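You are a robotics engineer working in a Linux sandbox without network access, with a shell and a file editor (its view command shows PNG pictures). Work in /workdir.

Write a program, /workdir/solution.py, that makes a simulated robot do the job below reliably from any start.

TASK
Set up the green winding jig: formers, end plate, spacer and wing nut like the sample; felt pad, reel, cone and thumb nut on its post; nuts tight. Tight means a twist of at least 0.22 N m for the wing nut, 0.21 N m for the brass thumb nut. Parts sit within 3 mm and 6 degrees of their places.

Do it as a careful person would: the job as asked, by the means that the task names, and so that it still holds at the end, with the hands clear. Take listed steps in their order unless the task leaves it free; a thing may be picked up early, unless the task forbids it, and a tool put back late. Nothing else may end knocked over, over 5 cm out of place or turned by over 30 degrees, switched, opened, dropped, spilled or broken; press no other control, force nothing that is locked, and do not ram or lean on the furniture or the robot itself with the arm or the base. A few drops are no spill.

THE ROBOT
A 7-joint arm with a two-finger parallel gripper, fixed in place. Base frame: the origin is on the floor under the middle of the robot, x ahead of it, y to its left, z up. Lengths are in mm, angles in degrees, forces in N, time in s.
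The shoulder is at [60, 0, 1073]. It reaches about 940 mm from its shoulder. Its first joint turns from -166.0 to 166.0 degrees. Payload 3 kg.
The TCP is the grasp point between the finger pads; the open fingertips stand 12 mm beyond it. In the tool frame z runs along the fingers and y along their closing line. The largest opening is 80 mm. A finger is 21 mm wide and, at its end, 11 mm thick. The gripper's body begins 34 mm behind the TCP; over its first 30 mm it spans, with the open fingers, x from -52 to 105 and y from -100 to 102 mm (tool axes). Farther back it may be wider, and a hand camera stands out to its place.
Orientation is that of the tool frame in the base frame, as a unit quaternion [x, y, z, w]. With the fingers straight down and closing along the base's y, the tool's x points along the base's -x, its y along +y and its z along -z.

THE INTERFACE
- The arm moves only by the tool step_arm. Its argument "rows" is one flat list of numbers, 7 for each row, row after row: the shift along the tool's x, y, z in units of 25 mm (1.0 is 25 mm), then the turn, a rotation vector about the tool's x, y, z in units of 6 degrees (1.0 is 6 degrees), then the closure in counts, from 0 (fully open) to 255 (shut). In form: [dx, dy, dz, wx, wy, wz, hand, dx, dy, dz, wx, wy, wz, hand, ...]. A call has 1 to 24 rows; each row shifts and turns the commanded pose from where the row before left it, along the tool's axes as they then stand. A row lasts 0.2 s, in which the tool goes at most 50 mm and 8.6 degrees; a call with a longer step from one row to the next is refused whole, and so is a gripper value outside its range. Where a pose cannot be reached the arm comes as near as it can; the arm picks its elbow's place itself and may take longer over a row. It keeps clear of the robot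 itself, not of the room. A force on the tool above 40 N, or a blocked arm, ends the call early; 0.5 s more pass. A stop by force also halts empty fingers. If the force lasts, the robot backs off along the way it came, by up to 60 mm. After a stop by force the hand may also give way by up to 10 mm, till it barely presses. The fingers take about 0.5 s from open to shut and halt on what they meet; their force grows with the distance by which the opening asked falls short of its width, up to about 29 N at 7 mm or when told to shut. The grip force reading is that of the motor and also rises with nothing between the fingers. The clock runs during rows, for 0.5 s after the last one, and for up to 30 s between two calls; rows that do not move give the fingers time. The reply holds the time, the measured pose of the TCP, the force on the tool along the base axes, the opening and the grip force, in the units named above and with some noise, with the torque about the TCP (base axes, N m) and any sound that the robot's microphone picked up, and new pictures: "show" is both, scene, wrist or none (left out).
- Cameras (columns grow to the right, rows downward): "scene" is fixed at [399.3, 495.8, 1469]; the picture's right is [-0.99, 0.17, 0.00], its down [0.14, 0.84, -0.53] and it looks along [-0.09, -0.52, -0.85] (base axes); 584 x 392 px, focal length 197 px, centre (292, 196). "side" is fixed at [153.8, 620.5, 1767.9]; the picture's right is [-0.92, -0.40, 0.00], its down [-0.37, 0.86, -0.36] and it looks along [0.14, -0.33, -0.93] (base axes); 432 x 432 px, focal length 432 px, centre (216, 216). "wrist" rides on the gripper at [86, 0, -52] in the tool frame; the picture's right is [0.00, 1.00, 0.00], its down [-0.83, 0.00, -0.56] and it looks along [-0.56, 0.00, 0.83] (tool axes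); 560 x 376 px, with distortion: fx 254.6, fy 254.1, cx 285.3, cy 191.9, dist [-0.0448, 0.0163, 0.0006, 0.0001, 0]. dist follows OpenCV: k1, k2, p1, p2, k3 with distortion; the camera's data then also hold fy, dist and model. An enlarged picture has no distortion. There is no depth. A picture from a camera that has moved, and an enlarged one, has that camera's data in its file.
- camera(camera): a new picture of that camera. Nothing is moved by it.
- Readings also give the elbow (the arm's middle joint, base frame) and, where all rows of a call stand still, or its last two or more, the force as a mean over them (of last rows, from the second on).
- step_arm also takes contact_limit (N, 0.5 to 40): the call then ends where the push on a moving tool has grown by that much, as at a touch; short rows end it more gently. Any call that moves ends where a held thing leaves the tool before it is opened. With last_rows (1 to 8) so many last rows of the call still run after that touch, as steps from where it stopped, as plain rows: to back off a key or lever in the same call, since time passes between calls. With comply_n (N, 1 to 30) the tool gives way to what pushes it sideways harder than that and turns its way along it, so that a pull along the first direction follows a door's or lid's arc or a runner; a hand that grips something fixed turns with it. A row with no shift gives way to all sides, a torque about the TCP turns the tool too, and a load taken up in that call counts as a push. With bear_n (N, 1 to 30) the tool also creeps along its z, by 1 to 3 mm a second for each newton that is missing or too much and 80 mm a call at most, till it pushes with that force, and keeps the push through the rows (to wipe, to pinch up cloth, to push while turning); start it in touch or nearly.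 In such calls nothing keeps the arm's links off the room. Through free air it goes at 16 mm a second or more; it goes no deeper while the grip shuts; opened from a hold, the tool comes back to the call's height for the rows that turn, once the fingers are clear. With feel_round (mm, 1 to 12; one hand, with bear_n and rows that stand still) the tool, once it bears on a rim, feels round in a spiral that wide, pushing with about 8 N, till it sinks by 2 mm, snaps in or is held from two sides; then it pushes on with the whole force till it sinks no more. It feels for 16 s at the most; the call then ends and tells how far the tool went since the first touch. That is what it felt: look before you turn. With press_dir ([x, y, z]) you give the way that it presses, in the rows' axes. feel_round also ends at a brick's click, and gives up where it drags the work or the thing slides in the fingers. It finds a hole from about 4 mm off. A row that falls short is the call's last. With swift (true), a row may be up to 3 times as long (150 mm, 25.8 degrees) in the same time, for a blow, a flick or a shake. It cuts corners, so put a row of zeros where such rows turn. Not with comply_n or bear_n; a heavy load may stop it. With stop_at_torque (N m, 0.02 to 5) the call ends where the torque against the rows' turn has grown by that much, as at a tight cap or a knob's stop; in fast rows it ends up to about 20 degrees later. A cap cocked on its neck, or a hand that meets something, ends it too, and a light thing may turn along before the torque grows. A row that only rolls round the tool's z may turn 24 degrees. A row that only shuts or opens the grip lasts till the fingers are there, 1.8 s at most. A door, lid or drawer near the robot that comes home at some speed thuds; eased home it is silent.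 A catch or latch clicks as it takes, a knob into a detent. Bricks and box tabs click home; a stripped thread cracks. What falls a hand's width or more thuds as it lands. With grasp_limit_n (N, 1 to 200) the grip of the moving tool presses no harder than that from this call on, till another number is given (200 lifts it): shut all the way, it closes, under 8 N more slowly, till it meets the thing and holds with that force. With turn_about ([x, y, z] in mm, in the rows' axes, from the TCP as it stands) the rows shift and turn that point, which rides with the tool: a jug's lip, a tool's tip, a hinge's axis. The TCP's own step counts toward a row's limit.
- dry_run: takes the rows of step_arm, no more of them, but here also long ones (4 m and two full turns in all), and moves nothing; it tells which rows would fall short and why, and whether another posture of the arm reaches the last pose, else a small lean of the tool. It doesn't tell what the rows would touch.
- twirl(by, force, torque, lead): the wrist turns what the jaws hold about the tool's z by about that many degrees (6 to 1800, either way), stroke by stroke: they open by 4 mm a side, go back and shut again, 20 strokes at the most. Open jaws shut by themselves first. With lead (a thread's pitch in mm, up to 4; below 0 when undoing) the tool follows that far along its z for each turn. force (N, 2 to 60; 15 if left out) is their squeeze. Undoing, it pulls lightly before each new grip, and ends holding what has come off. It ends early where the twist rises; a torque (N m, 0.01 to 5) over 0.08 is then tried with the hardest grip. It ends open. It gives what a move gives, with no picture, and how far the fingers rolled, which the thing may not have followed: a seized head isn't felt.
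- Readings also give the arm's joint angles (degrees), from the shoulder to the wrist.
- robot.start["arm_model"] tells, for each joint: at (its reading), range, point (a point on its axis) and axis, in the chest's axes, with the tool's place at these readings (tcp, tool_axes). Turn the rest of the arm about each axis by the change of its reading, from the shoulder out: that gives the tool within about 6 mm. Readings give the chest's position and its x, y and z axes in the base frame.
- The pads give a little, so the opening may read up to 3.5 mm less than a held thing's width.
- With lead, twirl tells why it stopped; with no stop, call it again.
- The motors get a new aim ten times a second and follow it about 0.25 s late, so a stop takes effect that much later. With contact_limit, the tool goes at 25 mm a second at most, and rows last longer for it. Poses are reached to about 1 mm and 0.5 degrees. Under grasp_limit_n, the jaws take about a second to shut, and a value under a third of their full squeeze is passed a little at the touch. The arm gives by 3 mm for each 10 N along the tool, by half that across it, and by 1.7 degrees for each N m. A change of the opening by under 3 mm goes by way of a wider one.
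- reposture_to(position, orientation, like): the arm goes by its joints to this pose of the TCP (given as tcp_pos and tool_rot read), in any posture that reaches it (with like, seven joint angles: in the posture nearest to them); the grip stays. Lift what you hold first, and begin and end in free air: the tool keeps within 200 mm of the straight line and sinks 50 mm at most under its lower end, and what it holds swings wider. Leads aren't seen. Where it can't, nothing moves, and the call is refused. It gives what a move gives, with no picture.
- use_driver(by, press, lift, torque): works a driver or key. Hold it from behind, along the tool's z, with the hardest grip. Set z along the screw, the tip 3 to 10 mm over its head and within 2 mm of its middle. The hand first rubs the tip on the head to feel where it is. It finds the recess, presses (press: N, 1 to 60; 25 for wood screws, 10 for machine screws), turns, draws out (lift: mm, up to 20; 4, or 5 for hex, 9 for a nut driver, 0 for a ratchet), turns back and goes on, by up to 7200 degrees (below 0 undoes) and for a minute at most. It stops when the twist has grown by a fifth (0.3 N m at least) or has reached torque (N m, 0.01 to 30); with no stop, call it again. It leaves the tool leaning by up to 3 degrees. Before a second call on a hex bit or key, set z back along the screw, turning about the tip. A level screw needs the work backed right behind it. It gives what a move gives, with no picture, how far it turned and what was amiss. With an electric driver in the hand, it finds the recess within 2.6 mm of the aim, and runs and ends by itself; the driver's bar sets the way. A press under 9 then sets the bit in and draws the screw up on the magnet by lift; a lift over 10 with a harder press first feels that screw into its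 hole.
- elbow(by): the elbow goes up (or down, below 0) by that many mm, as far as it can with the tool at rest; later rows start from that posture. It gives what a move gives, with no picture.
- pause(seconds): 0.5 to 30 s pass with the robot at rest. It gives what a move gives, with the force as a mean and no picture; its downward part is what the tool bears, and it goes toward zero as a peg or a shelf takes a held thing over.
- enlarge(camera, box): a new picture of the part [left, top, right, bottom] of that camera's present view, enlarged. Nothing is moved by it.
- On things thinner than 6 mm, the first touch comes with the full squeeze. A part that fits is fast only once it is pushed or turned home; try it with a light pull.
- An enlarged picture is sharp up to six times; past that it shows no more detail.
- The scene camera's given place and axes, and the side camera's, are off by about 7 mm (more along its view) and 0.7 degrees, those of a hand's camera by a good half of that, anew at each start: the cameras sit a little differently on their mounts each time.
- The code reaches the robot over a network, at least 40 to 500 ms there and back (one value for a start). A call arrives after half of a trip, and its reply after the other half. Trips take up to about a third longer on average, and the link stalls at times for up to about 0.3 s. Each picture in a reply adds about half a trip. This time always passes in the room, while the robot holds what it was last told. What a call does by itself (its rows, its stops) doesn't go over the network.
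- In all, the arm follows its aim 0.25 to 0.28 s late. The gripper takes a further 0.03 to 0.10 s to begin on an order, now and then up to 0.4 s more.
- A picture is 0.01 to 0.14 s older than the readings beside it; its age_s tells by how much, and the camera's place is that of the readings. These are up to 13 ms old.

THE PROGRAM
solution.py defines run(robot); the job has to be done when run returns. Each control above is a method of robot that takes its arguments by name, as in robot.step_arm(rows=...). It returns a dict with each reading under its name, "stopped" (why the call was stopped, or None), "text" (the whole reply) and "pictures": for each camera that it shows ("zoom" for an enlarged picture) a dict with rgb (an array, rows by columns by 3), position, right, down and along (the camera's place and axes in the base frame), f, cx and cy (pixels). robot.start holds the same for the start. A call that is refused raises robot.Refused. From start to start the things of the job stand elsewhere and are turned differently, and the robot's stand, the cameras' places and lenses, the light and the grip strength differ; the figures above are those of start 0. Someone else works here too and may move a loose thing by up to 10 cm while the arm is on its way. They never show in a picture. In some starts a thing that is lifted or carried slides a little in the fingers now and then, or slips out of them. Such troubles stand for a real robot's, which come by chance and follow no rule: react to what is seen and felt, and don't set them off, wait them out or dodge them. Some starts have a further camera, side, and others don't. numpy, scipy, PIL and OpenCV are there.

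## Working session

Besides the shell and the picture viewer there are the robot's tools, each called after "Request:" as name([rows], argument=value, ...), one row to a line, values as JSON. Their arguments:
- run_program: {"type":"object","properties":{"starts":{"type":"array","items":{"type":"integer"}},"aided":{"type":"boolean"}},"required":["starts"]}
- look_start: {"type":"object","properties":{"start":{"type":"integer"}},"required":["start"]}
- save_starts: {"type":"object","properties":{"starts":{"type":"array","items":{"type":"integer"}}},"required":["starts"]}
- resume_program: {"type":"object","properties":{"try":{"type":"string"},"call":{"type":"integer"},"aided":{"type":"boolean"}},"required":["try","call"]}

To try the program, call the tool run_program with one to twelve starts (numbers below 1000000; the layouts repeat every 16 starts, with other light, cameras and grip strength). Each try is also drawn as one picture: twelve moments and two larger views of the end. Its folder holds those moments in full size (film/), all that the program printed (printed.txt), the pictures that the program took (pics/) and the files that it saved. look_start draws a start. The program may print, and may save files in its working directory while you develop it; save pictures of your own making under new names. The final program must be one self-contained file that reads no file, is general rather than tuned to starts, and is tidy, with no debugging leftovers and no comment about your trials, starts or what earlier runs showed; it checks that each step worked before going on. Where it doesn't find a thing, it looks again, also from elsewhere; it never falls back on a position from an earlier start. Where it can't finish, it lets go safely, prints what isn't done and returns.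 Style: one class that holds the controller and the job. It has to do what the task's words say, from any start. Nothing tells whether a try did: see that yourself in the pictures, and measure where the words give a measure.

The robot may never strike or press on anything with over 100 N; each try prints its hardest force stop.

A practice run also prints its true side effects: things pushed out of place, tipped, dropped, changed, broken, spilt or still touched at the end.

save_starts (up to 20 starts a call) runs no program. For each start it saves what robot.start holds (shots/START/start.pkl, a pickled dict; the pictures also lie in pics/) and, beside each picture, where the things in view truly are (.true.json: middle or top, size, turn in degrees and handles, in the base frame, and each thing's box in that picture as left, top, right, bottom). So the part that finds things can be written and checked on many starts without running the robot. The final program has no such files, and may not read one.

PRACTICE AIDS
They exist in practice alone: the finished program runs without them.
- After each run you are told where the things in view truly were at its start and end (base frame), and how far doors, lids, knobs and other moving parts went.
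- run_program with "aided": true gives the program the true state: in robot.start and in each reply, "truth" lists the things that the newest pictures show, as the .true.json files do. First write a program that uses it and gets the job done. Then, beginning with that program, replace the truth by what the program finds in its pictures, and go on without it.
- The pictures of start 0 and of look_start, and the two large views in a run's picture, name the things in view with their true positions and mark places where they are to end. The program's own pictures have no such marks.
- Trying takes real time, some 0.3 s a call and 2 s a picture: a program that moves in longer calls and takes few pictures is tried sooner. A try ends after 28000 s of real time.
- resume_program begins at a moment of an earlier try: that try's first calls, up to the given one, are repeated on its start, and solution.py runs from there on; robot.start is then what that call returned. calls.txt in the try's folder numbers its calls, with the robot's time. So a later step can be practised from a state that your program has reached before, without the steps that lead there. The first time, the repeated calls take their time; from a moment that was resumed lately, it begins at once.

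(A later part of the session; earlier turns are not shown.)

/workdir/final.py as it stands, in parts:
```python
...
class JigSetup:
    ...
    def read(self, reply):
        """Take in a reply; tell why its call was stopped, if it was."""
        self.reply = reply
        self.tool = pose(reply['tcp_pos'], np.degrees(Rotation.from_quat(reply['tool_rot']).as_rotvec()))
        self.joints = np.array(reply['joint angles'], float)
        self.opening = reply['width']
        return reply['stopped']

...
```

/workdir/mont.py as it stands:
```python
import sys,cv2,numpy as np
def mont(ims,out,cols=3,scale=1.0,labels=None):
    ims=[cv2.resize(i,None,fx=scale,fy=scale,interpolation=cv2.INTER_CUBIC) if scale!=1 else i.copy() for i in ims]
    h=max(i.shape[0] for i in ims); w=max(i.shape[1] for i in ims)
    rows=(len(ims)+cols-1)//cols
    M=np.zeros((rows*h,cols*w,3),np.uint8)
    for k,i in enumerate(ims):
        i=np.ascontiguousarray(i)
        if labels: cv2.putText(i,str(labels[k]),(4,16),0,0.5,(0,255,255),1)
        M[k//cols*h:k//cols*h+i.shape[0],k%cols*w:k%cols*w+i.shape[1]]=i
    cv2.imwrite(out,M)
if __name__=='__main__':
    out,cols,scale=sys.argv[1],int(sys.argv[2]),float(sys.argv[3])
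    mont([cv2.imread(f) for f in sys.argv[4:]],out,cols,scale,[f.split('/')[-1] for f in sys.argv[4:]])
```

```bash
cd /workdir && cat src/c_arm.py
```

```text
class JigSetup:
    """The arm's controller and the job."""

    def __init__(self, robot):
        self.robot = robot
        self.chain = Record(**{key: np.array(value, float) for key, value in robot.start['arm_model'].items()})
        self.chest = np.array(robot.start['chest position'], float)
        self.read(robot.start)
        self.aim, self.closure = self.tool, 0
        self.mount, self.white = np.eye(4), np.ones(3, np.float32)
        self.bench, self.surveys = USUAL_BENCH, 0
        self.jig = self.grid = self.clutter = self.worktop = None
        self.stacks = make_stacks()
        self.parts = [part for stack in self.stacks for part in stack]
        self.held = None
        self.to_do = ([f'mounting the {part.name}' for part in self.parts]
                      + [f'tightening the {stack[-1].name}' for stack in self.stacks])

    # ------------------------------------------------------------ the arm

    def read(self, reply):
        """Take in a reply; tell why its call was stopped, if it was."""
        self.reply = reply
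        self.tool = pose(reply['tcp_pos'], np.degrees(Rotation.from_quat(reply['tool_rot']).as_rotvec()))
        self.joints = np.array(reply['joint angles'], float)
        self.opening = reply['width']
        return reply['stopped']

    def forward(self, joints):
        """The tool's pose at these joint angles, and its rate of change with each."""
        frame, points, axes = pose(self.chest), [], []
        for point, axis, change in zip(self.chain.point, unit(self.chain.axis), joints - self.chain.at):
            points.append(moved(frame, point))
            axes.append(frame[:3, :3] @ axis)
            frame = frame @ pose(point, axis * change) @ pose(-point)
        tool = pose(self.chain.tcp)
        tool[:3, :3] = self.chain.tool_axes.T
        tool = frame @ tool
        return tool, np.hstack([np.radians(np.cross(axes, place_of(tool) - points)), 4 * np.array(axes)]).T

    def posture(self, target, spare=15):
        """Joint angles with the elbow up that reach the target with the wrist spare from its stops; or None."""
        bearing = bearing_of(place_of(target) - SHOULDER)
        joints = np.array([bearing, 25, 0, 100, 0, 55, bearing + 180 - yaw_of(target)])
        low, high = self.chain.range.T
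        for _ in range(25):
            tool, rates = self.forward(joints)
            error = np.append(place_of(target) - place_of(tool), 4 * rotation_of(target @ inv(tool)))
            if norm(error) < 1:
                joints[6] = wrapped(joints[6] - (low[6] + high[6]) / 2) + (low[6] + high[6]) / 2
                return joints if low[6] + spare < joints[6] < high[6] - spare else None
            rates[:, 2] *= .3
            step = rates.T @ np.linalg.solve(rates @ rates.T + .1 * np.eye(6), error) * [1, 1, .3, 1, 1, 1, 1]
            joints += step * min(1, 25 / np.abs(step).max())
            joints[:6] = np.clip(joints[:6], low[:6] + [3, 3, 3, 30, 3, 5], high[:6] - 3)
        return None

    def overhead(self, target):
        """The pose at travel height above the target."""
        return raised(target, max(0, self.bench + TRAVEL_HEIGHT - target[2, 3]))

    def reaches(self, target):
        return self.posture(target) is not None and self.posture(self.overhead(target)) is not None

    def row(self, shift=(0, 0, 0), turn=(0, 0, 0)):
        return np.array([*np.divide(shift, 25), *np.divide(turn, 6), self.closure])

    def send(self, rows, **options):
        """Run rows and keep track of the commanded pose; tell why they were stopped, if they were."""
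        for first in range(0, len(rows), 24):
            batch = rows[first:first + 24]
            if self.read(self.robot.step_arm(rows=np.ravel(batch).tolist(), show='none', **options)):
                self.aim = self.tool
                break
            for row in batch:
                self.aim = self.aim @ pose(25 * row[:3], 6 * row[3:6])
        if 'bear_n' in options:
            self.aim = raised(self.aim, self.tool[2, 3] - self.aim[2, 3])
        return self.reply['stopped']

    def follow(self, waypoints, pace=45, **options):
        """Go through the poses in straight lines, by at most pace a row; tell why that was stopped, if it was."""
        rows, here = [], self.aim
        for there in waypoints:
            change = inv(here) @ there
            shift, turn = place_of(change), rotation_of(change)
            count = int(max(norm(shift) / pace, norm(turn) / 8)) + 1
            rows += [self.row(moved(spin(-turn * i / count), shift / count), turn / count) for i in range(count)]
            here = there
        return self.send(rows, **options)

    def lower(self, target):
        """Go down to the target or to a touch; tell how far above the target that is."""
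        self.follow([target], pace=5, contact_limit=4)
        return self.tool[2, 3] - target[2, 3]

    def rise(self):
        if self.tool[2, 3] < self.bench + TRAVEL_HEIGHT - 15:
            self.follow([raised(self.aim, 8), self.overhead(self.aim)])

    def swing(self, target):
        """Rise and go above the target by the joints, which also puts the elbow up; tell if that went through."""
        target = self.overhead(target)
        joints = self.posture(target, spare=8)
        if joints is None:
            return False
        self.rise()
        try:
            stopped = self.read(self.robot.reposture_to(
                position=place_of(target).tolist(), orientation=Rotation.from_matrix(target[:3, :3]).as_quat().tolist(),
                like=joints.tolist()))
        except self.robot.Refused:
            return False
        self.aim = self.tool if stopped else target
        return not stopped

    def set_jaws(self, opening):
        self.closure = int(np.clip(round((80 - opening) / 80 * 255), 0, 255))
        self.send([self.row()])

    # ------------------------------------------------------------ taking pictures

    def picture(self, centre=None, span=None):
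        """The hand camera's view, or an enlarged one that shows span to each side of a point."""
        if centre is None:
            reply = self.robot.camera(camera='wrist')
        else:
            whole = self.robot.start['pictures']['wrist']
            camera, limits = self.tool @ CAMERA @ self.mount, np.array(whole['rgb'].shape[1::-1])
            spot = pixels(np.array([[whole['f'], 0, whole['cx']], [0, whole['f'], whole['cy']], Z]), camera, centre)
            half = max(span * whole['f'] / norm(centre - place_of(camera)), 31) * np.array([1.3, 1])
            half = np.minimum(half, limits / 2)
            spot = np.clip(spot, half, limits - half)
            reply = self.robot.enlarge(camera='wrist', box=[int(side) for side in (*spot - half, *spot + half)])
        view = self.corrected(make_view(next(iter(reply['pictures'].values()))))
        slack = (6 if self.clutter is None else 1) * np.array(list(product((-1, 1), repeat=3)))
        for solid in fingers(self.opening):
            corners = (np.vstack(solid)[:, None] + slack).reshape(-1, 3)
            cover(view.clear, pixels(view.lens, view.frame, moved(self.tool, corners)), 0)
        return view

    def corrected(self, view):
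        """The view with the camera's measured mount, and its colours as shares of the bench's."""
        view.frame, view.rgb = view.frame @ self.mount, view.rgb / self.white
        return view

    def sight(self, point, distance, turn, lean):
        """Bring the camera to this distance from the point, turned from the way outward; tell if it got there."""
        tool = pointing_down((0, 0, 0), bearing_of(point - SHOULDER) + turn, lean)
        return self.swing(pose(point - moved(tool, place_of(CAMERA) + distance * moved(spin(-20 * Y), Z))) @ tool)

    def view_from_above(self, spots, height=330):
        """Whole pictures straight down onto each of the spots, or as near to them as the arm gets."""
        views, visited = [], []
        self.set_jaws(80)
        for spot in spots:
            outward = (spot - SHOULDER)[:2]
            spot = np.append(SHOULDER[:2] + unit(outward) * np.clip(norm(outward), 340, 770), self.bench)
            if all(norm(spot - other) > 80 for other in visited) and self.sight(spot, height, -90, 20):
                visited.append(spot)
                views.append(self.picture())
        return views

    def view_round(self, point, span, stations, count):
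        """Up to count enlarged pictures of the point, from those stations (turn, lean) that the arm gets to."""
        views = []
        for turn, lean in stations:
            if len(views) < count and self.sight(point, 300, turn, lean):
                views.append(self.picture(point, span))
        return views

    def survey(self):
        """Pictures of all the bench round the jig, each time from somewhat other places."""
        self.surveys += 1
        shift = moved(spin(137 * self.surveys * Z), 60 * X) * (self.surveys > 1)
        return self.view_from_above([moved(self.jig, shift + (x, y, 0)) for i, x in enumerate(np.linspace(280, -600, 6))
                                     for y in (130, -50, -230)[::(-1) ** i]])
```

```bash
cd /workdir && cat src/d_find.py
```

```text
    # ------------------------------------------------------------ finding things

    def rough_jig_poses(self):
        """Places where the jig may be: from the first pictures, then from a look round with the hand camera."""
        home = self.tool
        for picture in self.robot.start['pictures'].values():
            yield spot_jig(make_view(picture))
        for bearing in (45, 85, 0, -45, -85):
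            if self.swing(pose(SHOULDER, bearing * Z) @ pose(-SHOULDER) @ home):
                yield recognise_jig(self.picture())

    def find_jig(self):
        """Find the jig, and measure the camera's mount on it; give the pictures of the bench, or None."""
        for rough in self.rough_jig_poses():
            above = [] if rough is None else self.view_from_above([place_of(rough)], 380)
            self.jig = recognise_jig(above[0]) if above else None
            if self.jig is None:
                continue
            stations = [(-90, -15), (-5, 0), (-5, 45), (-180, 0), (100, -10), (100, 45)]
            around = self.view_round(moved(self.jig, 50 * Z), 115, stations, len(stations))
            views = above + self.survey()
            solved = solve_mount(self.jig, around + views)
            if solved:
                self.jig, self.mount = solved
                self.bench = self.jig[2, 3]
                self.grid = make_grid(self.jig @ pose((-160, -110, 0)), (800, 420), 1.5)
                self.white = bench_colour(views, self.grid)
                self.clutter = np.zeros(self.grid.size[::-1], np.float32)
                return [self.corrected(view) for view in views]
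        return None

    def map_bench(self, views):
        """Find the missing parts in pictures of the whole bench, and the heights of the other things on it."""
        self.search([part for part in self.parts if part.frame is None], views, self.grid)
        coarse = make_grid(self.jig @ pose((-160, -110, 0)), (400, 210), 3)
        self.clutter, self.worktop = (cv2.resize(layer, self.grid.size, interpolation=cv2.INTER_NEAREST)
                                      for layer in carve(views, coarse, self.things()))

    def things(self, without=None, near=None):
        """The shape and pose of the jig and of each part whose place is known."""
        things = [(JIG, self.jig)] + [(part.shape, part.frame) for part in self.parts
                                      if part is not without and part.frame is not None]
        return [(shape, frame) for shape, frame in things
                if near is None or norm((place_of(frame) - near)[:2]) < shape.radius + 110]

    def is_vacant(self, place):
        """Whether a place is within reach, and no known part has its middle there."""
        return norm((place - SHOULDER)[:2]) < 920 and all(
            norm((place_of(frame) - place)[:2]) > 12 for shape, frame in self.things() if shape is not JIG)

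    def is_possible(self, part, frame):
        """Whether the part could lie so without reaching into the bench or the known things."""
        points = moved(frame, part.shape.points)
        inside = points[:, 2] < self.bench - 2.5
        for shape, other in self.things(part, near=place_of(frame)):
            own = moved(inv(other), points)
            inside |= hidden(shape, own, own, slack=1.5)
        return np.mean(inside) < .15

    def search(self, parts, views, grid):
        """Find the parts in the views, with a closer look at those that don't plainly lie flat on the bench."""
        plans, leads = {}, []
        for part in parts:
            height = min((9, 15, 44), key=lambda level: abs(level - part.face))
            if height not in plans:
                plans[height] = mosaic(views, grid, height)
            places = [guess for guess in likely_places(part, plans[height]) if self.is_vacant(place_of(guess))][:6]
            for guess in places:
                nearest = sorted(views, key=lambda view: norm((place_of(view.frame) - place_of(guess))[:2]))[:3]
                found = fit(part.shape, guess, nearest, LEVEL, screens=self.things(near=place_of(guess)))
                if found.support > .72 and self.is_possible(part, found.frame) and has_colour(part, found.frame, nearest):
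                    part.frame = squared(part, found.frame)
                    break
            else:
                leads += [(rank, part, place_of(guess)) for rank, guess in enumerate(places)]
        for _, part, place in sorted(leads, key=lambda lead: lead[0]):
            if part.frame is None and self.is_vacant(place):
                self.examine(part, place)

    def examine(self, part, place, reach=16):
        """Look closely from three sides for the part, lying in any way near the place or a little above it."""
        middle, radius = place + part.shape.middle, part.shape.radius
        stations = [(-90, 45), (-90, -8), (0, 40), (0, 25), (-170, 0), (90, 20), (-90, 20), (-135, 10), (-45, 10)]
        views = self.view_round(middle + 6 * Z, radius + reach + 12, stations, 3)
        if len(views) < 2:
            return False
        screens, fits = self.things(part, near=place), []
        for tilts in ((0, 180), range(18, 180, 18)):
            guesses = sweep(part.shape, views, [pose(middle) @ attitude for attitude in attitudes(part, tilts)],
                            reach, np.arange(-4, 30, 2.), cell=max(radius / 25, .9), keep=6)
            fits += [fit(part.shape, guess, views, FREE, screens=screens) for guess in guesses]
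            best = max(fits, key=lambda found: (self.is_possible(part, found.frame), found.evidence))
            if best.support > .75:
                break
        supports = sorted(fit(part.shape, best.frame, [view], FIXED, (.8,), screens).support for view in views)
        if supports[-2] > .55 and self.is_possible(part, best.frame) and has_colour(part, best.frame, views):
            part.frame = squared(part, best.frame)
            lowest = moved(part.frame, part.shape.corners)[:, 2].min() - self.bench
            part.frame = raised(part.frame, -lowest * (lowest < 2))
        return part.frame is not None

    def look_again(self, part, guesses, rises=(0,), reach=6):
        """Fit the part near one of the guessed poses to a close picture from where the hand is; with that picture."""
        middle = moved(guesses[0], part.shape.middle)
        views = [self.picture(middle + np.median(rises) * Z, part.shape.radius + 12 + np.ptp(rises) / 3)]
        screens = self.things(part, near=middle)
        guesses = sweep(part.shape, views, guesses, reach, rises, cell=.8, screens=screens, keep=2)
        return best_fit(part.shape, guesses, views, LEVEL if part.period else SLIDING, screens), views[0]

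    def look_at_pin(self, part):
        """Draw the open hand up from the part on its pin, and measure how high the part is from the slanting view."""
        seat = self.seat_of(part)
        self.follow([raised(self.aim, HOVER)], pace=15)
        yaws = range(0, 180, 10) if part.stroke and part.period else [90]
        seen, view = self.look_again(part, [self.seat_of(part, yaw) for yaw in yaws], np.arange(-2, 15.), reach=3)
        eye = place_of(view.frame)
        ray = moved(seen.frame, part.shape.middle) - eye
        part.frame = pose(ray * ((place_of(seat) - eye)[:2] @ ray[:2] / (ray[:2] @ ray[:2]) - 1)) @ seen.frame
        if seen.support < .5 or self.height_on_pin(part) is None:
            self.lose(part, place_of(seat))

    def height_on_pin(self, part):
        """How far above its seat the part is; None if it isn't on its pin."""
        *aside, height = moved(inv(self.seat_of(part)), moved(part.frame, part.grip * Z)) - part.grip * Z
        return height if norm(aside) < 4 and tilt_of(part.frame) < 10 and height > -6 else None

    def lose(self, part, place):
        part.frame, part.last_place = None, place

    def examine_stacks(self, part, stacks):
        """Look for the part on top of the stacks, and hanging higher on their pins."""
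        for stack, height in product(stacks, (0, 32)):
            vacant = next((other for other in stack if not other.mounted), None)
            if part.frame is None and vacant and vacant.seat + height < vacant.pin.tip + 10:
                self.examine(part, place_of(self.seat_of(vacant)) + height * Z, reach=34)

    def find(self, part):
        """Look for a part round where it was last, then all over the bench and on the stacks."""
        if part.last_place is not None:
            spot = np.append(part.last_place[:2], self.bench)
            self.examine_stacks(part, [stack for stack in self.stacks
                                       if norm((place_of(self.seat_of(stack[0])) - spot)[:2]) < 50])
            spots = [spot + moved(spin(turn * Z), 90 * X) for turn in range(0, 360, 90)]
            views = part.frame is None and self.view_from_above(spots)
            if views:
                self.search([part], views, make_grid(pose(spot), (240, 240), 1.5))
        for _ in range(2):
            if part.frame is None:
                self.map_bench(self.survey())
                self.examine_stacks(part, self.stacks)
        return part.frame is not None

    # ------------------------------------------------------------ room for the hand

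    def seat_of(self, part, yaw=90):
        """The part's pose when it is mounted."""
        return self.jig @ pose((part.pin.x, 0, part.seat), yaw * Z)

    def relief(self, things):
        """The heights of the clutter and of these things over the bench."""
        heights = self.clutter.copy()
        for shape, frame in things:
            for solid in shape.solids:
                corners = moved(frame, np.vstack(solid))
                layer = cover(np.zeros_like(heights), cells(self.grid, corners), corners[:, 2].max() - self.bench)
                heights = np.maximum(heights, layer)
        return heights

    def hills(self, heights):
        """For each cell and each of the margins, the height that keeps that margin from the relief."""
        heights = np.where(heights > 0, heights + np.float32(self.bench), np.float32(0))
        sizes = 2 * np.round(MARGINS / self.grid.cell).astype(int) + 1
        return np.dstack([cv2.dilate(heights, cv2.getStructuringElement(cv2.MORPH_ELLIPSE, (size, size)))
                          for size in sizes]) + MARGINS.astype(np.float32)

    def shortfall(self, hills, points):
        """For each of the margins, how far the points would have to rise to keep it."""
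        columns, rows = np.clip(np.round(cells(self.grid, points)).astype(int), 0, np.subtract(self.grid.size, 1)).T
        return (hills[rows, columns] - points[:, 2:]).max(0)

    def crowding(self, hills, tool, opening):
        """A cost for how near the fingers and the hand's body come to things: 0 if far, over 25 if into them."""
        cost = 0
        for points, wish in ((finger_skin(round(opening)), 1), (BODY_SKIN, 2)):
            shortfall = self.shortfall(hills, moved(tool, points))
            kept = MARGINS[shortfall < 0] / wish
            cost += 12 / (kept.max() + 1) - 12 / (MARGINS[-1] / wish + 1) if len(kept) else 25 + shortfall[0] / 5
        return cost

    def hover_over(self, hills, tool, opening):
        """The pose above the tool's from which the way down has to be felt."""
        points = moved(tool, np.vstack([finger_skin(round(opening)), BODY_SKIN]))
        return raised(tool, max(HOVER, self.shortfall(hills, points)[-2]))

    def grasps(self, part):
        """The ways to take the part where it lies, each with a cost for its drawbacks."""
        level = tilt_of(part.frame) < 1
        floor = part.frame[2, 3] + part.tip_height if level else self.bench + 1.5
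        for turn in part.turns:
            skew = wrapped(turn, 90) if part.period else 0
            aligned = part.frame @ pointing_down((0, 0, 0), turn)
            if abs(aligned[2, 1]) > .3:
                continue
            for lean, slide in product((0, 10, -10, 20, -20, 30, *LEAN_LIMITS), part.slides):
                pitch = wrapped(lean - lean_of(aligned))
                tool = part.frame @ pointing_down(part.grip * Z, turn, pitch) @ pose((slide, 0, -4 * (not level)))
                tips = moved(tool, oblong(-10.5, 10.5, -part.width / 2 - 15, part.width / 2 + 15, FINGERTIP))
                tool = raised(tool, max(0, floor - tips[:, 2].min()))
                inside = moved(inv(tool) @ part.frame, part.shape.points)
                inside = inside[(np.abs(inside[:, 0]) < 11) & (inside[:, 2] < FINGERTIP)]
                if len(inside) < 10:
                    continue
                hold = inv(tool) @ part.frame @ spin(skew * Z)
                cost = (abs(slide) / 8 + abs(skew) / 8 + abs(lean) / 40 + abs(pitch) / 40
                        + abs(pitch - np.clip(pitch, *LEAN_LIMITS)) / 8 + 4 * (not self.is_mountable(part, hold)))
                cost += 20 * sum(norm(place_of(change)) < 20 and norm(rotation_of(change)) < 20
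                                 for change in (inv(tool) @ failed for failed in part.failed_grasps))
                span = 2 * np.abs(inside[:, 1]).max()
                for gap, extra in ((7, 0), (3.5, 1.5)):
                    yield Record(tool=tool, hold=hold, span=span, opening=min(span + 2 * gap, 80), cost=cost + extra)

    def plan_grasp(self, part, hills):
        """The best way to take the part that the arm can reach; or None."""
        best = None
        for grasp in sorted(self.grasps(part), key=lambda grasp: grasp.cost):
            if best and grasp.cost >= best.cost:
                break
            grasp.cost += self.crowding(hills, grasp.tool, grasp.opening)
            if (not best or grasp.cost < best.cost) and self.reaches(grasp.tool):
                best = grasp
        return best

    @staticmethod
    def is_mountable(part, hold):
        """Whether a part with this pose in the tool frame can go onto its pin as it is held."""
        tool = inv(hold)
        aslant, aside = 180 - tilt_of(tool), norm(place_of(tool)[:2])
        deep = tool[2, 3] - FINGERTIP < part.tip_height - 2.5
        if part.stroke:
            crosswise = part.period and abs(wrapped(yaw_of(tool), 180)) > 25
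            return aslant < 6 and aside < 3 and not (deep or crosswise)
        return aslant < 9 and not deep

    def with_mounted(self, parts, without):
        """The things as they stand now, and these parts as they will sit once mounted."""
        return self.things(without) + [(part.shape, self.seat_of(part)) for part in parts]

    def free_spots(self, part):
        """Places on the bench where the part can be put down and taken again, the best first."""
        heights = self.relief(self.with_mounted(self.parts, part)) + (self.worktop == 0)
        room, headroom = (self.grid.cell * cv2.distanceTransform((heights <= limit).astype(np.uint8), cv2.DIST_L2, 3)
                          for limit in (0, 40))
        rows, columns = np.indices(heights.shape)
        own = moved(inv(self.jig) @ self.grid.matrix, np.dstack([columns, rows, 0 * rows]))[::4, ::4]
        spots, room, headroom = moved(self.jig, own), room[::4, ::4], headroom[::4, ::4]
        score = (np.minimum(room - part.shape.radius, 45) + np.minimum(headroom, 140) / 2
                 - np.maximum(np.abs(norm((spots - SHOULDER)[..., :2], axis=2) - 560) - 140, 0) / 2
                 - norm((spots - place_of(self.tool))[..., :2], axis=2) / 20)
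        score[(room < part.shape.radius + 10) | (own[..., 1] > 30) | (own[..., 0] < -550)] = -np.inf
        peaks = np.argwhere((score == ndimage.maximum_filter(score, 9)) & np.isfinite(score))
        return spots[tuple(peaks[np.argsort(-score[tuple(peaks.T)])[:8]].T)]
```

```bash
cd /workdir && cat src/e_handle.py; cat src/z_dev.py; cat build.sh
```

```text
    # ------------------------------------------------------------ handling parts

    def pick_up(self, part):
        """Take the part from where it lies, after a last look at it; tell if it is in the hand."""
        hills = self.hills(self.relief(self.things(part)))
        grasp = self.plan_grasp(part, hills)
        if not grasp:
            return False
        part.failed_grasps.append(grasp.tool)
        if not self.approach(self.hover_over(hills, grasp.tool, grasp.opening), grasp.opening):
            return False
        seen, _ = self.look_again(part, [part.frame])
        if seen.support < .5:
            self.lose(part, place_of(part.frame))
            return False
        target, part.frame = seen.frame @ inv(part.frame) @ grasp.tool, seen.frame
        if self.follow([raised(target, self.aim[2, 3] - target[2, 3])]) or self.lower(target) > 2.5:
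            return False
        self.set_jaws(0)
        self.lose(part, place_of(part.frame))
        if not part.width - 5 < self.opening < grasp.span + 3:
            self.set_jaws(grasp.opening)
            return False
        part.failed_grasps.pop()
        self.held = Record(part=part, hold=grasp.hold, width=self.opening)
        return True

    def approach(self, hover, opening):
        """Come down from above to the pose, with the jaws this wide; tell if that went through."""
        if not self.swing(hover):
            return False
        self.set_jaws(opening)
        return not self.follow([hover])

    def still_holds(self):
        """Whether the held part is still between the fingers; if not, it is looked for next under the hand."""
        if self.held and (self.opening < self.held.part.width - 6 or 'left the tool' in str(self.reply['stopped'])):
            self.lose(self.held.part, place_of(self.tool))
            self.held = None
            self.rise()
        return self.held is not None

    def carry(self, target, hills):
        """Take the held part to above the target, clear of everything on the way; tell if it got there."""
        start, shift = self.aim, place_of(target) - place_of(self.aim)
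        turn = (wrapped(bearing_of(place_of(target) - SHOULDER) - bearing_of(place_of(start) - SHOULDER))
                + self.joints[6] - self.posture(target)[6])
        turn += wrapped(yaw_of(target) - yaw_of(start) - turn)
        rest = rotation_of(inv(spin(turn * Z) @ start) @ target)
        shares = np.linspace(0, 1, int(max(norm(shift) / 30, (abs(turn) + norm(rest)) / 7.5)) + 2)
        path = [pose(place_of(start) + share * shift, share * turn * Z) @ spin(rotation_of(start)) @ spin(share * rest)
                for share in shares]
        points = np.vstack([BODY_SKIN, finger_skin(round(self.opening)),
                            moved(self.held.hold, self.held.part.shape.points)])
        needed = np.array([max(tool[2, 3] + self.shortfall(hills, moved(tool, points))[-1], self.bench + 75)
                           for tool in path])
        heights = np.minimum(np.maximum.accumulate(needed), np.maximum.accumulate(needed[::-1])[::-1])
        heights = ndimage.maximum_filter(heights, 3)
        stopped = self.follow([raised(tool, height - tool[2, 3]) for tool, height in zip(path, heights)], pace=40)
        return self.still_holds() and not stopped

    def measure_hold(self):
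        """Measure the held part's pose in the hand; tell if it shows there."""
        part, upright = self.held.part, spin(180 * X)
        frame = upright @ self.held.hold
        view = self.picture(moved(self.tool @ self.held.hold, part.shape.middle), part.shape.radius + 10)
        view.frame = upright @ inv(self.tool) @ view.frame
        pivot, fits = pose(moved(frame, part.grip * Z)), []
        for pitches, freedom in (([0], (5, 5, 5, .001, .001, .001)), (range(-48, 49, 6), (5, 5, 5, .5, 20, .5))):
            guesses = [pivot @ spin(pitch * Y) @ inv(pivot) @ frame for pitch in pitches]
            guesses = sweep(part.shape, [view], guesses, 9, np.arange(-9, 5.), cell=.6, keep=3)
            fits.append(best_fit(part.shape, guesses + [frame], [view], freedom))
        best = fits[1] if fits[1].support > fits[0].support + .08 else fits[0]
        if best.support > .45:
            self.held.hold = upright @ best.frame
        return best.support > .45

    def let_go(self):
        self.set_jaws(self.held.width + 14)
        self.held = None

    def set_down(self):
        """Put the held part down, as upright as the hand can, on a free spot; then see how it lies."""
        part, hold = self.held.part, self.held.hold
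        hills = self.hills(self.relief(self.things()))
        lean = np.clip(lean_of(inv(hold)), *LEAN_LIMITS)
        points = np.vstack([moved(hold, part.shape.corners), finger_skin(round(self.opening))])
        for spot in self.free_spots(part):
            options = []
            for turn in range(-180, 180, 20):
                tool = pointing_down((0, 0, 0), yaw_of(self.tool) + turn, lean)
                middle, lowest = moved(tool @ hold, part.shape.middle), moved(tool, points)[:, 2].min()
                tool = pose(spot - (*middle[:2], lowest - .5)) @ tool
                options.append((self.crowding(hills, tool, self.opening + 14) + abs(turn) / 180, tool))
            tool = next((tool for cost, tool in sorted(options, key=lambda option: option[0])
                         if cost < 8 and self.reaches(tool)), None)
            if tool is not None:
                break
        else:
            tool, spot = self.tool, np.append(place_of(self.tool)[:2], self.bench)
            tool = raised(tool, self.bench - moved(tool, points)[:, 2].min())
        if self.carry(tool, hills):
            self.follow([self.hover_over(hills, tool, self.opening)])
        if self.still_holds():
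            self.lower(raised(tool, self.bench - moved(tool, points)[:, 2].min() + .5))
            self.let_go()
            self.lose(part, spot)
            self.examine(part, spot)

    def yaw_for_pin(self, part):
        """The held part's yaw on the jig that leaves the hand most room as it goes down the pin; or None."""
        if part.stroke:
            return self.wrist_room(part)[0] - yaw_of(self.jig) - yaw_of(inv(self.held.hold))
        heights = self.relief(self.things())
        axis = np.round(cells(self.grid, place_of(self.seat_of(part)))).astype(int).tolist()
        hills = self.hills(cv2.circle(heights, axis, int(45 / self.grid.cell), 0, cv2.FILLED))
        options = []
        for yaw in (90, 270) if part.period else range(0, 360, 10):
            tool = self.deepest(part, yaw)
            joints = self.posture(tool)
            if joints is not None:
                detour = abs(joints[6] - self.joints[6]) / 300
                options.append((self.crowding(hills, tool, self.opening + 14) + detour, yaw))
        return min(options)[1] if options else None

    def deepest(self, part, yaw):
        """The tool's pose with the held part on its seat or in the thread's start, or the palm just over the pin."""
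        tool = self.seat_of(part, yaw) @ inv(self.held.hold)
        if part.stroke:
            return raised(tool, part.pin.tip - NUT_ENTRY - part.seat)
        return raised(tool, max(0, self.bench + part.pin.tip - PALM + 2 - tool[2, 3]))

    def put_on_pin(self):
        """Carry the held part to its pin and slide it down, or start it on the thread; tell if it is on."""
        part = self.held.part
        yaw = self.yaw_for_pin(part)
        if yaw is None:
            return False
        above = raised(self.seat_of(part, yaw), part.pin.tip + 5 - part.seat)
        if not self.carry(above @ inv(self.held.hold), self.hills(self.relief(self.things()))):
            return False
        for _ in range(3):
            if not (self.still_holds() and self.measure_hold() and self.is_mountable(part, self.held.hold)):
                break
            start = above @ inv(self.held.hold)
            if not self.follow([start], pace=10) and self.slide_on(part, self.deepest(part, yaw)):
                return True
            if self.still_holds():
                self.follow([raised(self.aim, start[2, 3] + 15 - self.aim[2, 3])], pace=15)
        return False

    def slide_on(self, part, target):
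        """Go down the pin to the target, feeling for the way where the part catches; tell if it got there."""
        push, width, tolerance = (6, 2, 1.5) if part.stroke else (8, 3, 3.5)
        left, before = self.lower(target), np.inf
        while self.still_holds() and tolerance < left < before - 1:
            self.send([self.row()] * 4, bear_n=push, feel_round=width)
            left, before = self.tool[2, 3] - target[2, 3], left
        if self.held and left <= tolerance and part.stroke:
            self.roll(self.wrist_room(part)[1], bear_n=3)
        return self.held is not None and left <= tolerance

    def install(self, part):
        """Get the part to its seat, each time going on from how it is seen to lie; tell if it sits there."""
        for _ in range(14):
            if part.frame is None and not self.find(part):
                break
            height = self.height_on_pin(part)
            if height is not None and height < (3 if part.stroke else 5.5):
                part.mounted = True
                break
            if height is not None and part.stroke and height < part.pin.tip - part.seat:
                self.run_down(part, height)
            elif self.pick_up(part):
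                if self.is_mountable(part, self.held.hold) and self.put_on_pin():
                    self.let_go()
                    self.look_at_pin(part)
                elif self.still_holds():
                    self.set_down()
        return part.mounted

    # ------------------------------------------------------------ the nuts

    def wrist_room(self, nut):
        """The tool's first yaw and the length for strokes that keep off the spindle and the wrist's stops."""
        low, high = self.chain.range[6]
        outward = bearing_of(place_of(self.seat_of(nut)) - SHOULDER) + 180 - (low + high) / 2
        middle = wrapped(outward - yaw_of(self.jig) - 180) if nut.pin is POST else -25
        first, last = np.clip([middle - nut.stroke / 2, middle + nut.stroke / 2], *np.array([low - high, high - low]) / 2.25)
        return outward - first, last - first

    def roll(self, degrees, lead=0, pace=23, **options):
        """Turn the hand about its own axis, above 0 to tighten, while it goes down by lead; tell if a twist ended it."""
        count = int(abs(degrees) / pace) + 1
        return 'torque' in str(self.send([self.row(lead / count * Z, degrees / count * Z)] * count, **options))

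    def grip_nut(self, nut):
        """Take hold of the nut on its pin, square to any wings; tell if it is between the fingers."""
        yaw, _ = self.wrist_room(nut)
        yaw -= (yaw - yaw_of(nut.frame)) % nut.period if nut.period else 0
        height = max(self.height_on_pin(nut), 0) + nut.tip_height + FINGERTIP
        grip = pointing_down(place_of(self.seat_of(nut)) + height * Z, yaw)
        if not self.approach(raised(grip, 30), 2 * nut.shape.radius) or self.lower(grip) > 2.5:
            return False
        self.set_jaws(0)
        return abs(self.opening - nut.width) < 5

    def grip_again(self, nut):
        """Open the jaws, turn back toward the start of a stroke as far as any wings allow, and shut them."""
        turned = self.turned(nut)
        self.set_jaws(2 * nut.shape.radius + 8)
        self.roll(-nut.period * ((turned + 20) // nut.period) if nut.period else -turned)
        self.set_jaws(0)

    def turned(self, nut):
        """How far the hand has come in its stroke."""
        return (self.wrist_room(nut)[0] - yaw_of(self.aim) + 45) % 360 - 45

    def turn_on(self, nut, way):
        """Screw the gripped nut on by this many mm, stroke by stroke; tell if it met its seat before that."""
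        _, stroke = self.wrist_room(nut)
        lowest = self.seat_of(nut)[2, 3] + nut.tip_height + FINGERTIP
        left = 360 * way / THREAD_PITCH
        while left > 0:
            if self.turned(nut) > stroke - 10:
                self.grip_again(nut)
            degrees = min(stroke - self.turned(nut), left)
            if self.roll(degrees, np.clip(self.aim[2, 3] - lowest, 0, THREAD_PITCH * degrees / 360), stop_at_torque=.15):
                return True
            left -= degrees
        return False

    def leave_nut(self, nut):
        self.set_jaws(2 * nut.shape.radius)
        self.look_at_pin(nut)

    def run_down(self, nut, height):
        """Screw the nut from this height down to just above its seat."""
        if self.grip_nut(nut):
            self.turn_on(nut, height - 1.3)
        self.leave_nut(nut)

    def twist_tight(self, nut):
        """Turn the seated nut slowly to well past tight; where the pads slip before that, feel if it is tight."""
        for share in (1.7, 1.7, 1.2):
            self.grip_again(nut)
            if self.roll(100, pace=2.2, stop_at_torque=share * nut.twist):
                return True
        return False

    def tighten(self, nut):
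        """Screw the nut home and twist it; tell if it was felt to be tight and is seen on its seat."""
        for _ in range(3):
            if not self.install(nut):
                break
            tight = self.grip_nut(nut) and self.turn_on(nut, 5) and self.twist_tight(nut)
            self.leave_nut(nut)
            nut.mounted = False
            if tight and self.install(nut):
                return True
        return False

    # ------------------------------------------------------------ the job

    def is_in_the_way(self, part):
        """Whether the part leans or lies on something, or will be hemmed in by the time that it is needed."""
        if tilt_of(part.frame) > 1 or part.frame[2, 3] > self.bench + 3:
            return True
        now, later = (self.plan_grasp(part, self.hills(self.relief(self.with_mounted(parts, part))))
                      for parts in ([], self.parts[:self.parts.index(part)]))
        return now and (not later or later.cost > now.cost + 3)

    def clear_the_way(self):
        """Move the parts that are in the way to free spots, the highest first."""
        known = [part for part in self.parts[1:] if part.frame is not None]
        for part in sorted(known, key=lambda part: -moved(part.frame, part.shape.middle)[2]):
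            for _ in range(4):
                if (part.frame is None and not self.find(part)) or not self.is_in_the_way(part):
                    break
                if self.pick_up(part):
                    self.set_down()

    def work(self):
        """Do the job as far as it goes, and strike what is done off the list."""
        views = self.find_jig()
        if views:
            self.map_bench(views)
            self.clear_the_way()
            for stack in self.stacks:
                for part in takewhile(self.install, stack):
                    self.to_do.remove(f'mounting the {part.name}')
            for *_, nut in self.stacks:
                if nut.mounted and self.tighten(nut):
                    self.to_do.remove(f'tightening the {nut.name}')

    def run(self):
        try:
            self.work()
        except self.robot.Refused as refusal:
            print('The robot refused a move:', refusal)
            if self.held:
                self.set_down()
        self.set_jaws(80)
        self.rise()
        print('Not done: ' + '; '.join(self.to_do) if self.to_do else 'The jig is set up and both nuts are tight.')


def run(robot):
    JigSetup(robot).run()


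# ======== development wrapper
import pickle as _pickle, time as _time, functools as _ft, traceback as _tb
_log = open('log.txt', 'w'); _t0 = _time.time(); _depth = [0]
def note(*a): print('  ' * _depth[0], *a, file=_log, flush=True)
def _slim(o):
    if isinstance(o, Record) and hasattr(o, 'tone'):
        return dict(VIEW=1, rgb=np.clip(o.rgb * _white[0] + .5, 0, 255).astype(np.uint8), lens=o.lens, frame=o.frame, clear=(o.clear > .5))
    if isinstance(o, dict): return {k: _slim(v) for k, v in o.items()}
    if isinstance(o, (list, tuple)): return [_slim(v) for v in o]
    return o
def keep(name, o): _pickle.dump(_slim(o), open(name + '.pkl', 'wb'))
def _f(o):
    if isinstance(o, np.ndarray) and o.shape == (4, 4):
        return '<%.1f %.1f %.1f y%.1f t%.1f>' % (*o[:3, 3], yaw_of(o), 180 - tilt_of(o) if o[2, 2] < -.7 else tilt_of(o))
    if isinstance(o, np.ndarray): return str(o.round(1).tolist()) if o.size < 9 else 'array'
    if isinstance(o, Record):
        if hasattr(o, 'name'): return o.name
        if hasattr(o, 'tone'): return 'view%s' % getattr(o, 'n', '')
        if hasattr(o, 'planes'): return 'shape'
        return '{' + ' '.join(k + '=' + _f(v) for k, v in vars(o).items()) + '}'
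    if isinstance(o, (list, tuple)): return '[' + ' '.join(_f(v) for v in o[:7]) + (' ..%d]' % len(o) if len(o) > 7 else ']')
    if isinstance(o, (float, np.floating)): return '%.2f' % o
    return str(o)[:60]
class _Spy:
    def __init__(s, r): s._r = r; s.start = r.start; s.Refused = r.Refused; s.truth = {}; s.n = 0
    def __getattr__(s, n):
        def call(**k):
            s.n += 1
            try: r = getattr(s._r, n)(**k)
            except s.Refused as e: note('#', n, 'REFUSED', e); raise
            for t in r.get('truth', []): s.truth[t['name']] = t
            if n not in ('camera', 'enlarge'):
                q = pose(r['tcp_pos'], np.degrees(Rotation.from_quat(r['tool_rot']).as_rotvec()))
                note('#%d' % s.n, n[:4], len(k.get('rows', [])) // 7, {a: b for a, b in k.items() if a not in ('rows', 'show', 'like', 'position', 'orientation')} or '', 't%.0f' % r['clock'], _f(q), 'F', r['ft_force'], 'Tz', r['torque'][2], 'w', r['width'], r['finger_force'],
                     'q', np.round(r['joint angles']).astype(int).tolist(), (r['stopped'] or '')[:70], r.get('sound', ''))
            return r
        return call
def _trace(fn, skip):
    @_ft.wraps(fn)
    def g(*a, **k):
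        note('>', fn.__name__, ' '.join(_f(x) for x in a[skip:]), ' '.join(n + '=' + _f(v) for n, v in k.items())); _depth[0] += 1; t = _time.process_time()
        try: r = fn(*a, **k)
        finally: _depth[0] -= 1
        note('<', fn.__name__, _f(r), 'cpu %.1f real %.0f' % (_time.process_time() - t, _time.time() - _t0)); return r
    return g
def _result(fn):
    def g(*a, **k):
        r = fn(*a, **k); note('=', fn.__name__, _f(a[2]) if fn.__name__ == 'fit' else '', _f(r)); return r
    return g
fit = _result(fit); sweep = _result(sweep); spot_jig = _result(spot_jig); solve_mount = _result(solve_mount); has_colour = _result(has_colour)
_QUIET = 'read forward posture overhead reaches row send follow settle rise swing set_jaws picture corrected sight rough_jig_poses __init__ things is_vacant seat_of relief hills shortfall crowding hover_over grasps with_mounted deepest still_holds roll let_go is_possible wrist_room turned lose grip_again approach'.split()
_QUIET += globals().get('_MORE_QUIET', [])
for _n, _fn in list(vars(JigSetup).items()):
    if callable(_fn) and _n not in _QUIET and not isinstance(_fn, staticmethod): setattr(JigSetup, _n, _trace(_fn, 1))
_picture = JigSetup.picture; _count = [0]; _white = [1]
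def _pic(self, *a, **k):
    v = _picture(self, *a, **k); _count[0] += 1; v.n = _count[0]; _white[0] = self.white
    keep('v%03d' % v.n, dict(view=v, tool=self.tool, opening=self.opening, truth=dict(self.robot.truth), mount=self.mount, white=self.white)); return v
JigSetup.picture = _pic
_send = JigSetup.send; _swing = JigSetup.swing
def _err(self): note('  err', (place_of(self.tool) - place_of(self.aim)).round(1).tolist(), rotation_of(self.tool @ inv(self.aim)).round(1).tolist())
def _send2(self, *a, **k):
    r = _send(self, *a, **k)
    if r: note('  STOPTEXT', r)
    else: _err(self)
    return r
def _swing2(self, *a, **k):
    r = _swing(self, *a, **k)
    if r: _err(self)
    return r
JigSetup.send = _send2; JigSetup.swing = _swing2
def _state(job): return {k: v for k, v in vars(job).items() if k not in ('robot', 'reply')}
_install = JigSetup.install
def _inst(self, part):
    _pickle.dump(_state(self), open('state_%s_%d.pkl' % (part.name.replace(' ', '_'), self.robot.n), 'wb'))
    return _install(self, part)
JigSetup.install = _inst
def run(robot):
    job = JigSetup(_Spy(robot))
    try: job.run()
    except Exception: note(_tb.format_exc()); print(_tb.format_exc()[-600:])
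    note('END real %.0f cpu %.0f' % (_time.time() - _t0, _time.process_time()))
#!/bin/sh
cd /workdir
cat src/[a-e]_*.py > final.py
if [ "$1" = final ]; then cp final.py solution.py; else cat final.py src/z_dev.py $1 > solution.py; fi
python3 -m py_compile solution.py && wc -l final.py
```

```bash
cd /workdir && ls; ls runs | tail -30; cat sm.py; cat ctx.py; cat vv.py; python3 sm.py runs/025_start*
```

```text
__pycache__
arm.py
build.sh
ctx.py
devlib.py
ed.py
final.py
fitlib.py
jigfit.py
jigfit2.py
job.py
lg.sh
mont.py
off.py
partfit.py
pics
runs
sh.sh
shots
sm.py
solution.py
src
src_v1
start0
tmp
tw.py
vv.py
022_start0
022_start1
022_start2
022_start3
022_start4
022_start5
022_start6
022_start7
023_start10
023_start11
023_start12
023_start13
023_start14
023_start15
023_start8
023_start9
024_start1
024_start3
024_start5
025_start0
025_start10
025_start14
025_start15
025_start2
025_start4
025_start9
026_start14
027_start14
028_start14
029_start0
# compact story of a run
import re,sys
for d in sys.argv[1:]:
    out=[]; last=0; cur=''
    for l in open(d+'/log.txt'):
        w=l.split()
        if not w: continue
        if w[0]=='>' and w[1] in('install','tighten'): out.append('\n ' *0+('|' if w[1]=='install' else '||T ')+''.join(x[:5] for x in w[2:]))
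        if w[0]=='>' and w[1]=='clear_the_way': out.append('|clear')
        if w[0]=='>' and w[1]=='pick_up': cur=''.join(x[:5] for x in w[2:])
        if w[0]=='<' and w[1] in('pick_up','put_on_pin','find','examine','slide_on','measure_hold','grip_nut','tighten'):
            if w[1]=='examine': out.append('x' if w[2]=='True' else 'X')
            elif w[1]=='pick_up': out.append(('p' if w[2]=='True' else 'PICKFAIL')+('(%s)'%cur if '|clear' in out and not any(o[0]=='|' for o in out[out.index('|clear')+1:]) else ''))
            elif w[1]=='find' or w[2]!='True': out.append(w[1]+('' if w[2]=='True' else '-FAIL'))
        if w[0]=='<' and w[1] in('set_down','survey','run_down'): out.append(w[1])
        if w[0]=='STOPTEXT':
            if 'left the tool' in l: out.append('DROP')
            elif 'passed its limit' in l or 'blocked' in l: out.append('FORCE')
        if w[0][0]=='#' and 'feel_round' in l: out.append('f')
        if 'REFUSED' in l: out.append('REFUSED')
        if w[0]=='END': out.append(' '.join(w))
    print(d.split('_')[-1],' '.join(out))
# ctx.py dir 'pattern' before after : compact context round matches
import re,sys
d,p,b,a=sys.argv[1],sys.argv[2],int(sys.argv[3]),int(sys.argv[4])
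def ok(l): 
    s=l.strip(); return s and not s.startswith(('err','STOPTEXT','> lower','< lower','> plan_grasp','> height_on','> look_again','< look_again','> view_round','= sweep')) and ' repo ' not in s
L=[l for l in open(d+'/log.txt').read().split('\n') if ok(l)]
def sh(l):
    l=l.strip(); l=re.sub(r' cpu .*| q \[.*?\]| t\d+(?= <)| Tz \S+|frame=|hold=<.*?> ','',l)
    return l.replace('stopped in row','STOP').replace('support','s').replace('evidence','e').replace("{'contact_limit': 4}",'cl').replace('the force on the tool changed by as much as was ask','touch')[:int(sys.argv[5]) if len(sys.argv)>5 else 135]
for i,l in enumerate(L):
    if re.search(p,l): print('--',d.split('_')[-1]); print('\n'.join(sh(x) for x in L[max(0,i-b):i+a+1]))
# vv.py dir:n dir:n ... -> tmp/vv.png   (dir like 025_0)
exec(open('/workdir/off.py').read())
ims=[]; d=None
for a in sys.argv[1:]:
    if ':' in a: d,a=a.split(':'); d='/workdir/runs/'+d.replace('_','_start')
    if a.endswith('.png'): im=cv2.imread(d+'/'+a)
    else: im=draw(load('%s/v%03d.pkl'%(d,int(a)))['view'],[])
    im=cv2.resize(im,(int(im.shape[1]*300/im.shape[0]),300),interpolation=cv2.INTER_AREA)
    cv2.putText(im,d.split('start')[-1]+':'+a,(4,18),0,.6,(0,255,255),2); ims.append(im)
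W=max(i.shape[1] for i in ims); C=3 if len(ims)!=4 and len(ims)!=8 else (2 if len(ims)==4 else 4)
ims=[np.pad(i,((0,0),(0,W-i.shape[1]),(0,0))) for i in ims]
while len(ims)%C: ims.append(0*ims[0])
cv2.imwrite('/workdir/tmp/vv.png',np.vstack([np.hstack(ims[i:i+C]) for i in range(0,len(ims),C)]))
start0 survey x x |clear p(thumbnut) x set_down p(cone) x set_down |largeforme p f |largeforme p f |smallforme p f x find |smallforme p f |endplate p f |space p |wingnut p put_on_pin-FAIL DROP x set_down p f run_down |feltpad PICKFAIL p f |reel p f |cone p f f slide_on-FAIL f slide_on-FAIL f slide_on-FAIL put_on_pin-FAIL x set_down p f slide_on-FAIL f slide_on-FAIL f |thumbnut p f run_down ||T wingnut |wingnut |wingnut ||T thumbnut |thumbnut |thumbnut END real 1186 cpu 49
start10 survey x x x |clear p(cone) x set_down |largeforme p f |largeforme p f x find |smallforme p |smallforme p f |endplate p |space p f |wingnut p f run_down |feltpad p f |reel p |cone p f |thumbnut p f run_down ||T wingnut |wingnut |wingnut ||T thumbnut |thumbnut |thumbnut END real 942 cpu 68
start14 survey x |clear p(thumbnut) x set_down p(cone) x set_down |largeforme p f x find |largeforme p f |smallforme p f |smallforme p |endplate PICKFAIL p f |space p f |wingnut p f run_down |feltpad p f |reel p x set_down p |cone p f |thumbnut p run_down ||T wingnut |wingnut |wingnut ||T thumbnut |thumbnut |thumbnut |thumbnut tighten-FAIL END real 1109 cpu 59
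start15 survey X X x X x x |clear p(cone) x set_down PICKFAIL(thumbnut) p(thumbnut) x set_down PICKFAIL(space) find |largeforme p f |largeforme p f |smallforme p |smallforme p f |endplate p f |space p f |wingnut p x set_down p run_down |feltpad p x set_down p f |reel p |cone p |thumbnut p f x find run_down ||T wingnut |wingnut |wingnut ||T thumbnut |thumbnut |thumbnut END real 1176 cpu 95
start2 survey x x |clear p(cone) x set_down PICKFAIL(thumbnut) PICKFAIL(thumbnut) p(thumbnut) x set_down |largeforme p |largeforme p f |smallforme p f |smallforme p |endplate PICKFAIL PICKFAIL p x set_down PICKFAIL find p f f slide_on-FAIL |space p f |wingnut p f run_down |feltpad p x set_down p f |reel p x set_down p |cone p |thumbnut p DROP put_on_pin-FAIL find p f run_down ||T wingnut |wingnut |wingnut ||T thumbnut |thumbnut |thumbnut END real 1337 cpu 157
start4 survey x |clear PICKFAIL(thumbnut) p(thumbnut) x set_down p(cone) x set_down |largeforme p x find |largeforme p f x find |smallforme p f |smallforme p |endplate PICKFAIL p f |space p f |wingnut p f run_down |feltpad p f |reel p |cone p f |thumbnut p DROP put_on_pin-FAIL find p f run_down ||T wingnut |wingnut |wingnut ||T thumbnut |thumbnut |thumbnut |thumbnut tighten-FAIL END real 1205 cpu 61
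start9 survey x x |clear p(thumbnut) x set_down p(space) x set_down p(endplate) x set_down p(endplate) x set_down |largeforme p f x find |largeforme p f x find |smallforme p |smallforme p f |endplate p |space p f |wingnut p x set_down p f run_down |feltpad p x set_down p f |reel p |cone p |thumbnut p f run_down ||T wingnut |wingnut |wingnut ||T thumbnut |thumbnut |thumbnut |thumbnut END real 1213 cpu 73
```

```bash
cd /workdir && for s in 4 9 10; do python3 - <<EOF
import re
L=open('runs/025_start$s/log.txt').read().split('\n')
for i,l in enumerate(L):
    if '> look_at_pin' in l and 'former' in l:
        j=i
        while '< look_at_pin' not in L[j]: j+=1
        print($s, ' | '.join(re.sub(r' cpu .*','',x.strip())[:150] for x in L[i:j+1] if x.strip().startswith(('> look_at_pin','< look_again','< height'))))
EOF
done; cat off.py
```

```text
4 > look_at_pin largest former | < look_again [{frame=<17.1 600.5 819.0 y-133.2 t0.0> support=0.37 evidence=15.52} view39]
4 > look_at_pin large former | < look_again [{frame=<22.3 605.2 833.0 y-137.3 t0.0> support=0.38 evidence=21.91} view45]
4 > look_at_pin small former | < look_again [{frame=<20.2 601.5 846.0 y-136.5 t0.0> support=0.52 evidence=91.69} view51] | < height_on_pin 2.77
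4 > look_at_pin smallest former | < look_again [{frame=<20.9 602.7 856.0 y-134.7 t0.0> support=0.78 evidence=185.76} view54] | < height_on_pin -0.37
9 > look_at_pin largest former | < look_again [{frame=<441.4 459.8 819.6 y-131.3 t0.0> support=0.36 evidence=3.89} view49]
9 > look_at_pin large former | < look_again [{frame=<443.1 461.6 832.6 y-133.5 t0.0> support=0.49 evidence=89.80} view55]
9 > look_at_pin small former | < look_again [{frame=<443.9 460.7 847.6 y-137.4 t0.0> support=0.51 evidence=88.37} view61] | < height_on_pin 3.39
9 > look_at_pin smallest former | < look_again [{frame=<444.0 460.8 861.6 y-136.2 t0.0> support=0.54 evidence=88.95} view64] | < height_on_pin 2.77
10 > look_at_pin largest former | < look_again [{frame=<338.4 566.9 812.0 y-135.2 t0.0> support=0.81 evidence=321.97} view41] | < height_on_pin 0.71
10 > look_at_pin large former | < look_again [{frame=<337.2 566.2 833.0 y-131.8 t0.0> support=0.47 evidence=77.50} view44]
10 > look_at_pin small former | < look_again [{frame=<338.5 566.2 842.0 y-135.0 t0.0> support=0.77 evidence=235.49} view50] | < height_on_pin 0.14
10 > look_at_pin smallest former | < look_again [{frame=<337.5 565.5 861.0 y-135.9 t0.0> support=0.56 evidence=100.69} view53] | < height_on_pin 2.30
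import os; os.environ['OMP_NUM_THREADS']='1'
import pickle, glob, sys, time
for _f in sorted(glob.glob('/workdir/src/[ab]_*.py')): exec(open(_f).read())
from mont import mont
def fat(o):
    if isinstance(o, dict) and 'VIEW' in o:
        rgb=o['rgb'].astype(np.float32)
        return Record(rgb=rgb, tone=cv2.GaussianBlur(16*np.sqrt(rgb+8),(0,0),.7), lens=o['lens'], frame=o['frame'], clear=o['clear'].astype(np.float32))
    if isinstance(o, dict): return {k: fat(v) for k,v in o.items()}
    if isinstance(o, list): return [fat(v) for v in o]
    return o
def load(p): return fat(pickle.load(open(p,'rb')))
def rundir(s): return '/workdir/runs/%s_start%d'%('022' if s<8 else '023', s)
def draw(view, items, scale=1, mount=np.eye(4), screens=()):
    im=np.ascontiguousarray(np.clip(view.rgb,0,255).astype(np.uint8)[:,:,::-1])
    if scale!=1: im=cv2.resize(im,None,fx=scale,fy=scale,interpolation=cv2.INTER_CUBIC)
    cam=view.frame@mount
    for shape,frame,*c in items:
        p,_=outline(shape,frame,place_of(cam),screens)
        for u in (pixels(view.lens,cam,moved(frame,p))+.5)*scale-.5:
            if np.abs(u).max()<5000: cv2.circle(im,tuple(int(round(k*16)) for k in u),8,c[0] if c else (0,0,255),-1,cv2.LINE_AA,4)
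    return im
def fm(o): return '<%.1f %.1f %.1f y%.2f t%.2f>'%(*o[:3,3],yaw_of(o),tilt_of(o))
np.set_printoptions(precision=2,suppress=True,linewidth=160)
NAMES={'spacer':'aluminium spacer','felt pad':'red felt pad','reel':'copper reel','cone':'black cone','thumb nut':'brass thumb nut'}
def survey(s):
    S=load(rundir(s)+'/survey.pkl'); j,m=pickle.load(open('/workdir/tmp/cal%d.pkl'%s,'rb'))
    for v in S['views']+S['pins']+sum(S['close'].values(),[]): v.frame=v.frame@inv(S['mount'])@m
    S['jig']=pose(place_of(j),yaw_of(j)*Z); S['mount']=m
    return Record(**S)
def true_of(S,part): return S.truth.get(NAMES.get(part.name,part.name))
ALL=[s for s in range(16) if s!=12]
def bench_white(views,grid):
    cols=np.vstack([rectify(v,v.rgb,grid)[::4,::4][rectify(v,v.clear,grid)[::4,::4]>.99] for v in views])
    l=cols.sum(1)
    return np.median(cols[l>np.median(l)],0)
def balanced(s):
    S=survey(s); S.grid=make_grid(S.jig@pose((-160,-110,0)),(800,420),1.5); w=bench_white(S.views,S.grid)
    for v in S.views+sum(S.close.values(),[]): v.rgb=v.rgb/w
    return S
```

```bash
cd /workdir && python3 vv.py 025_4:39 45 51 025_9:49 55 61 025_10:41 44 53
```

```text
(no output)
```

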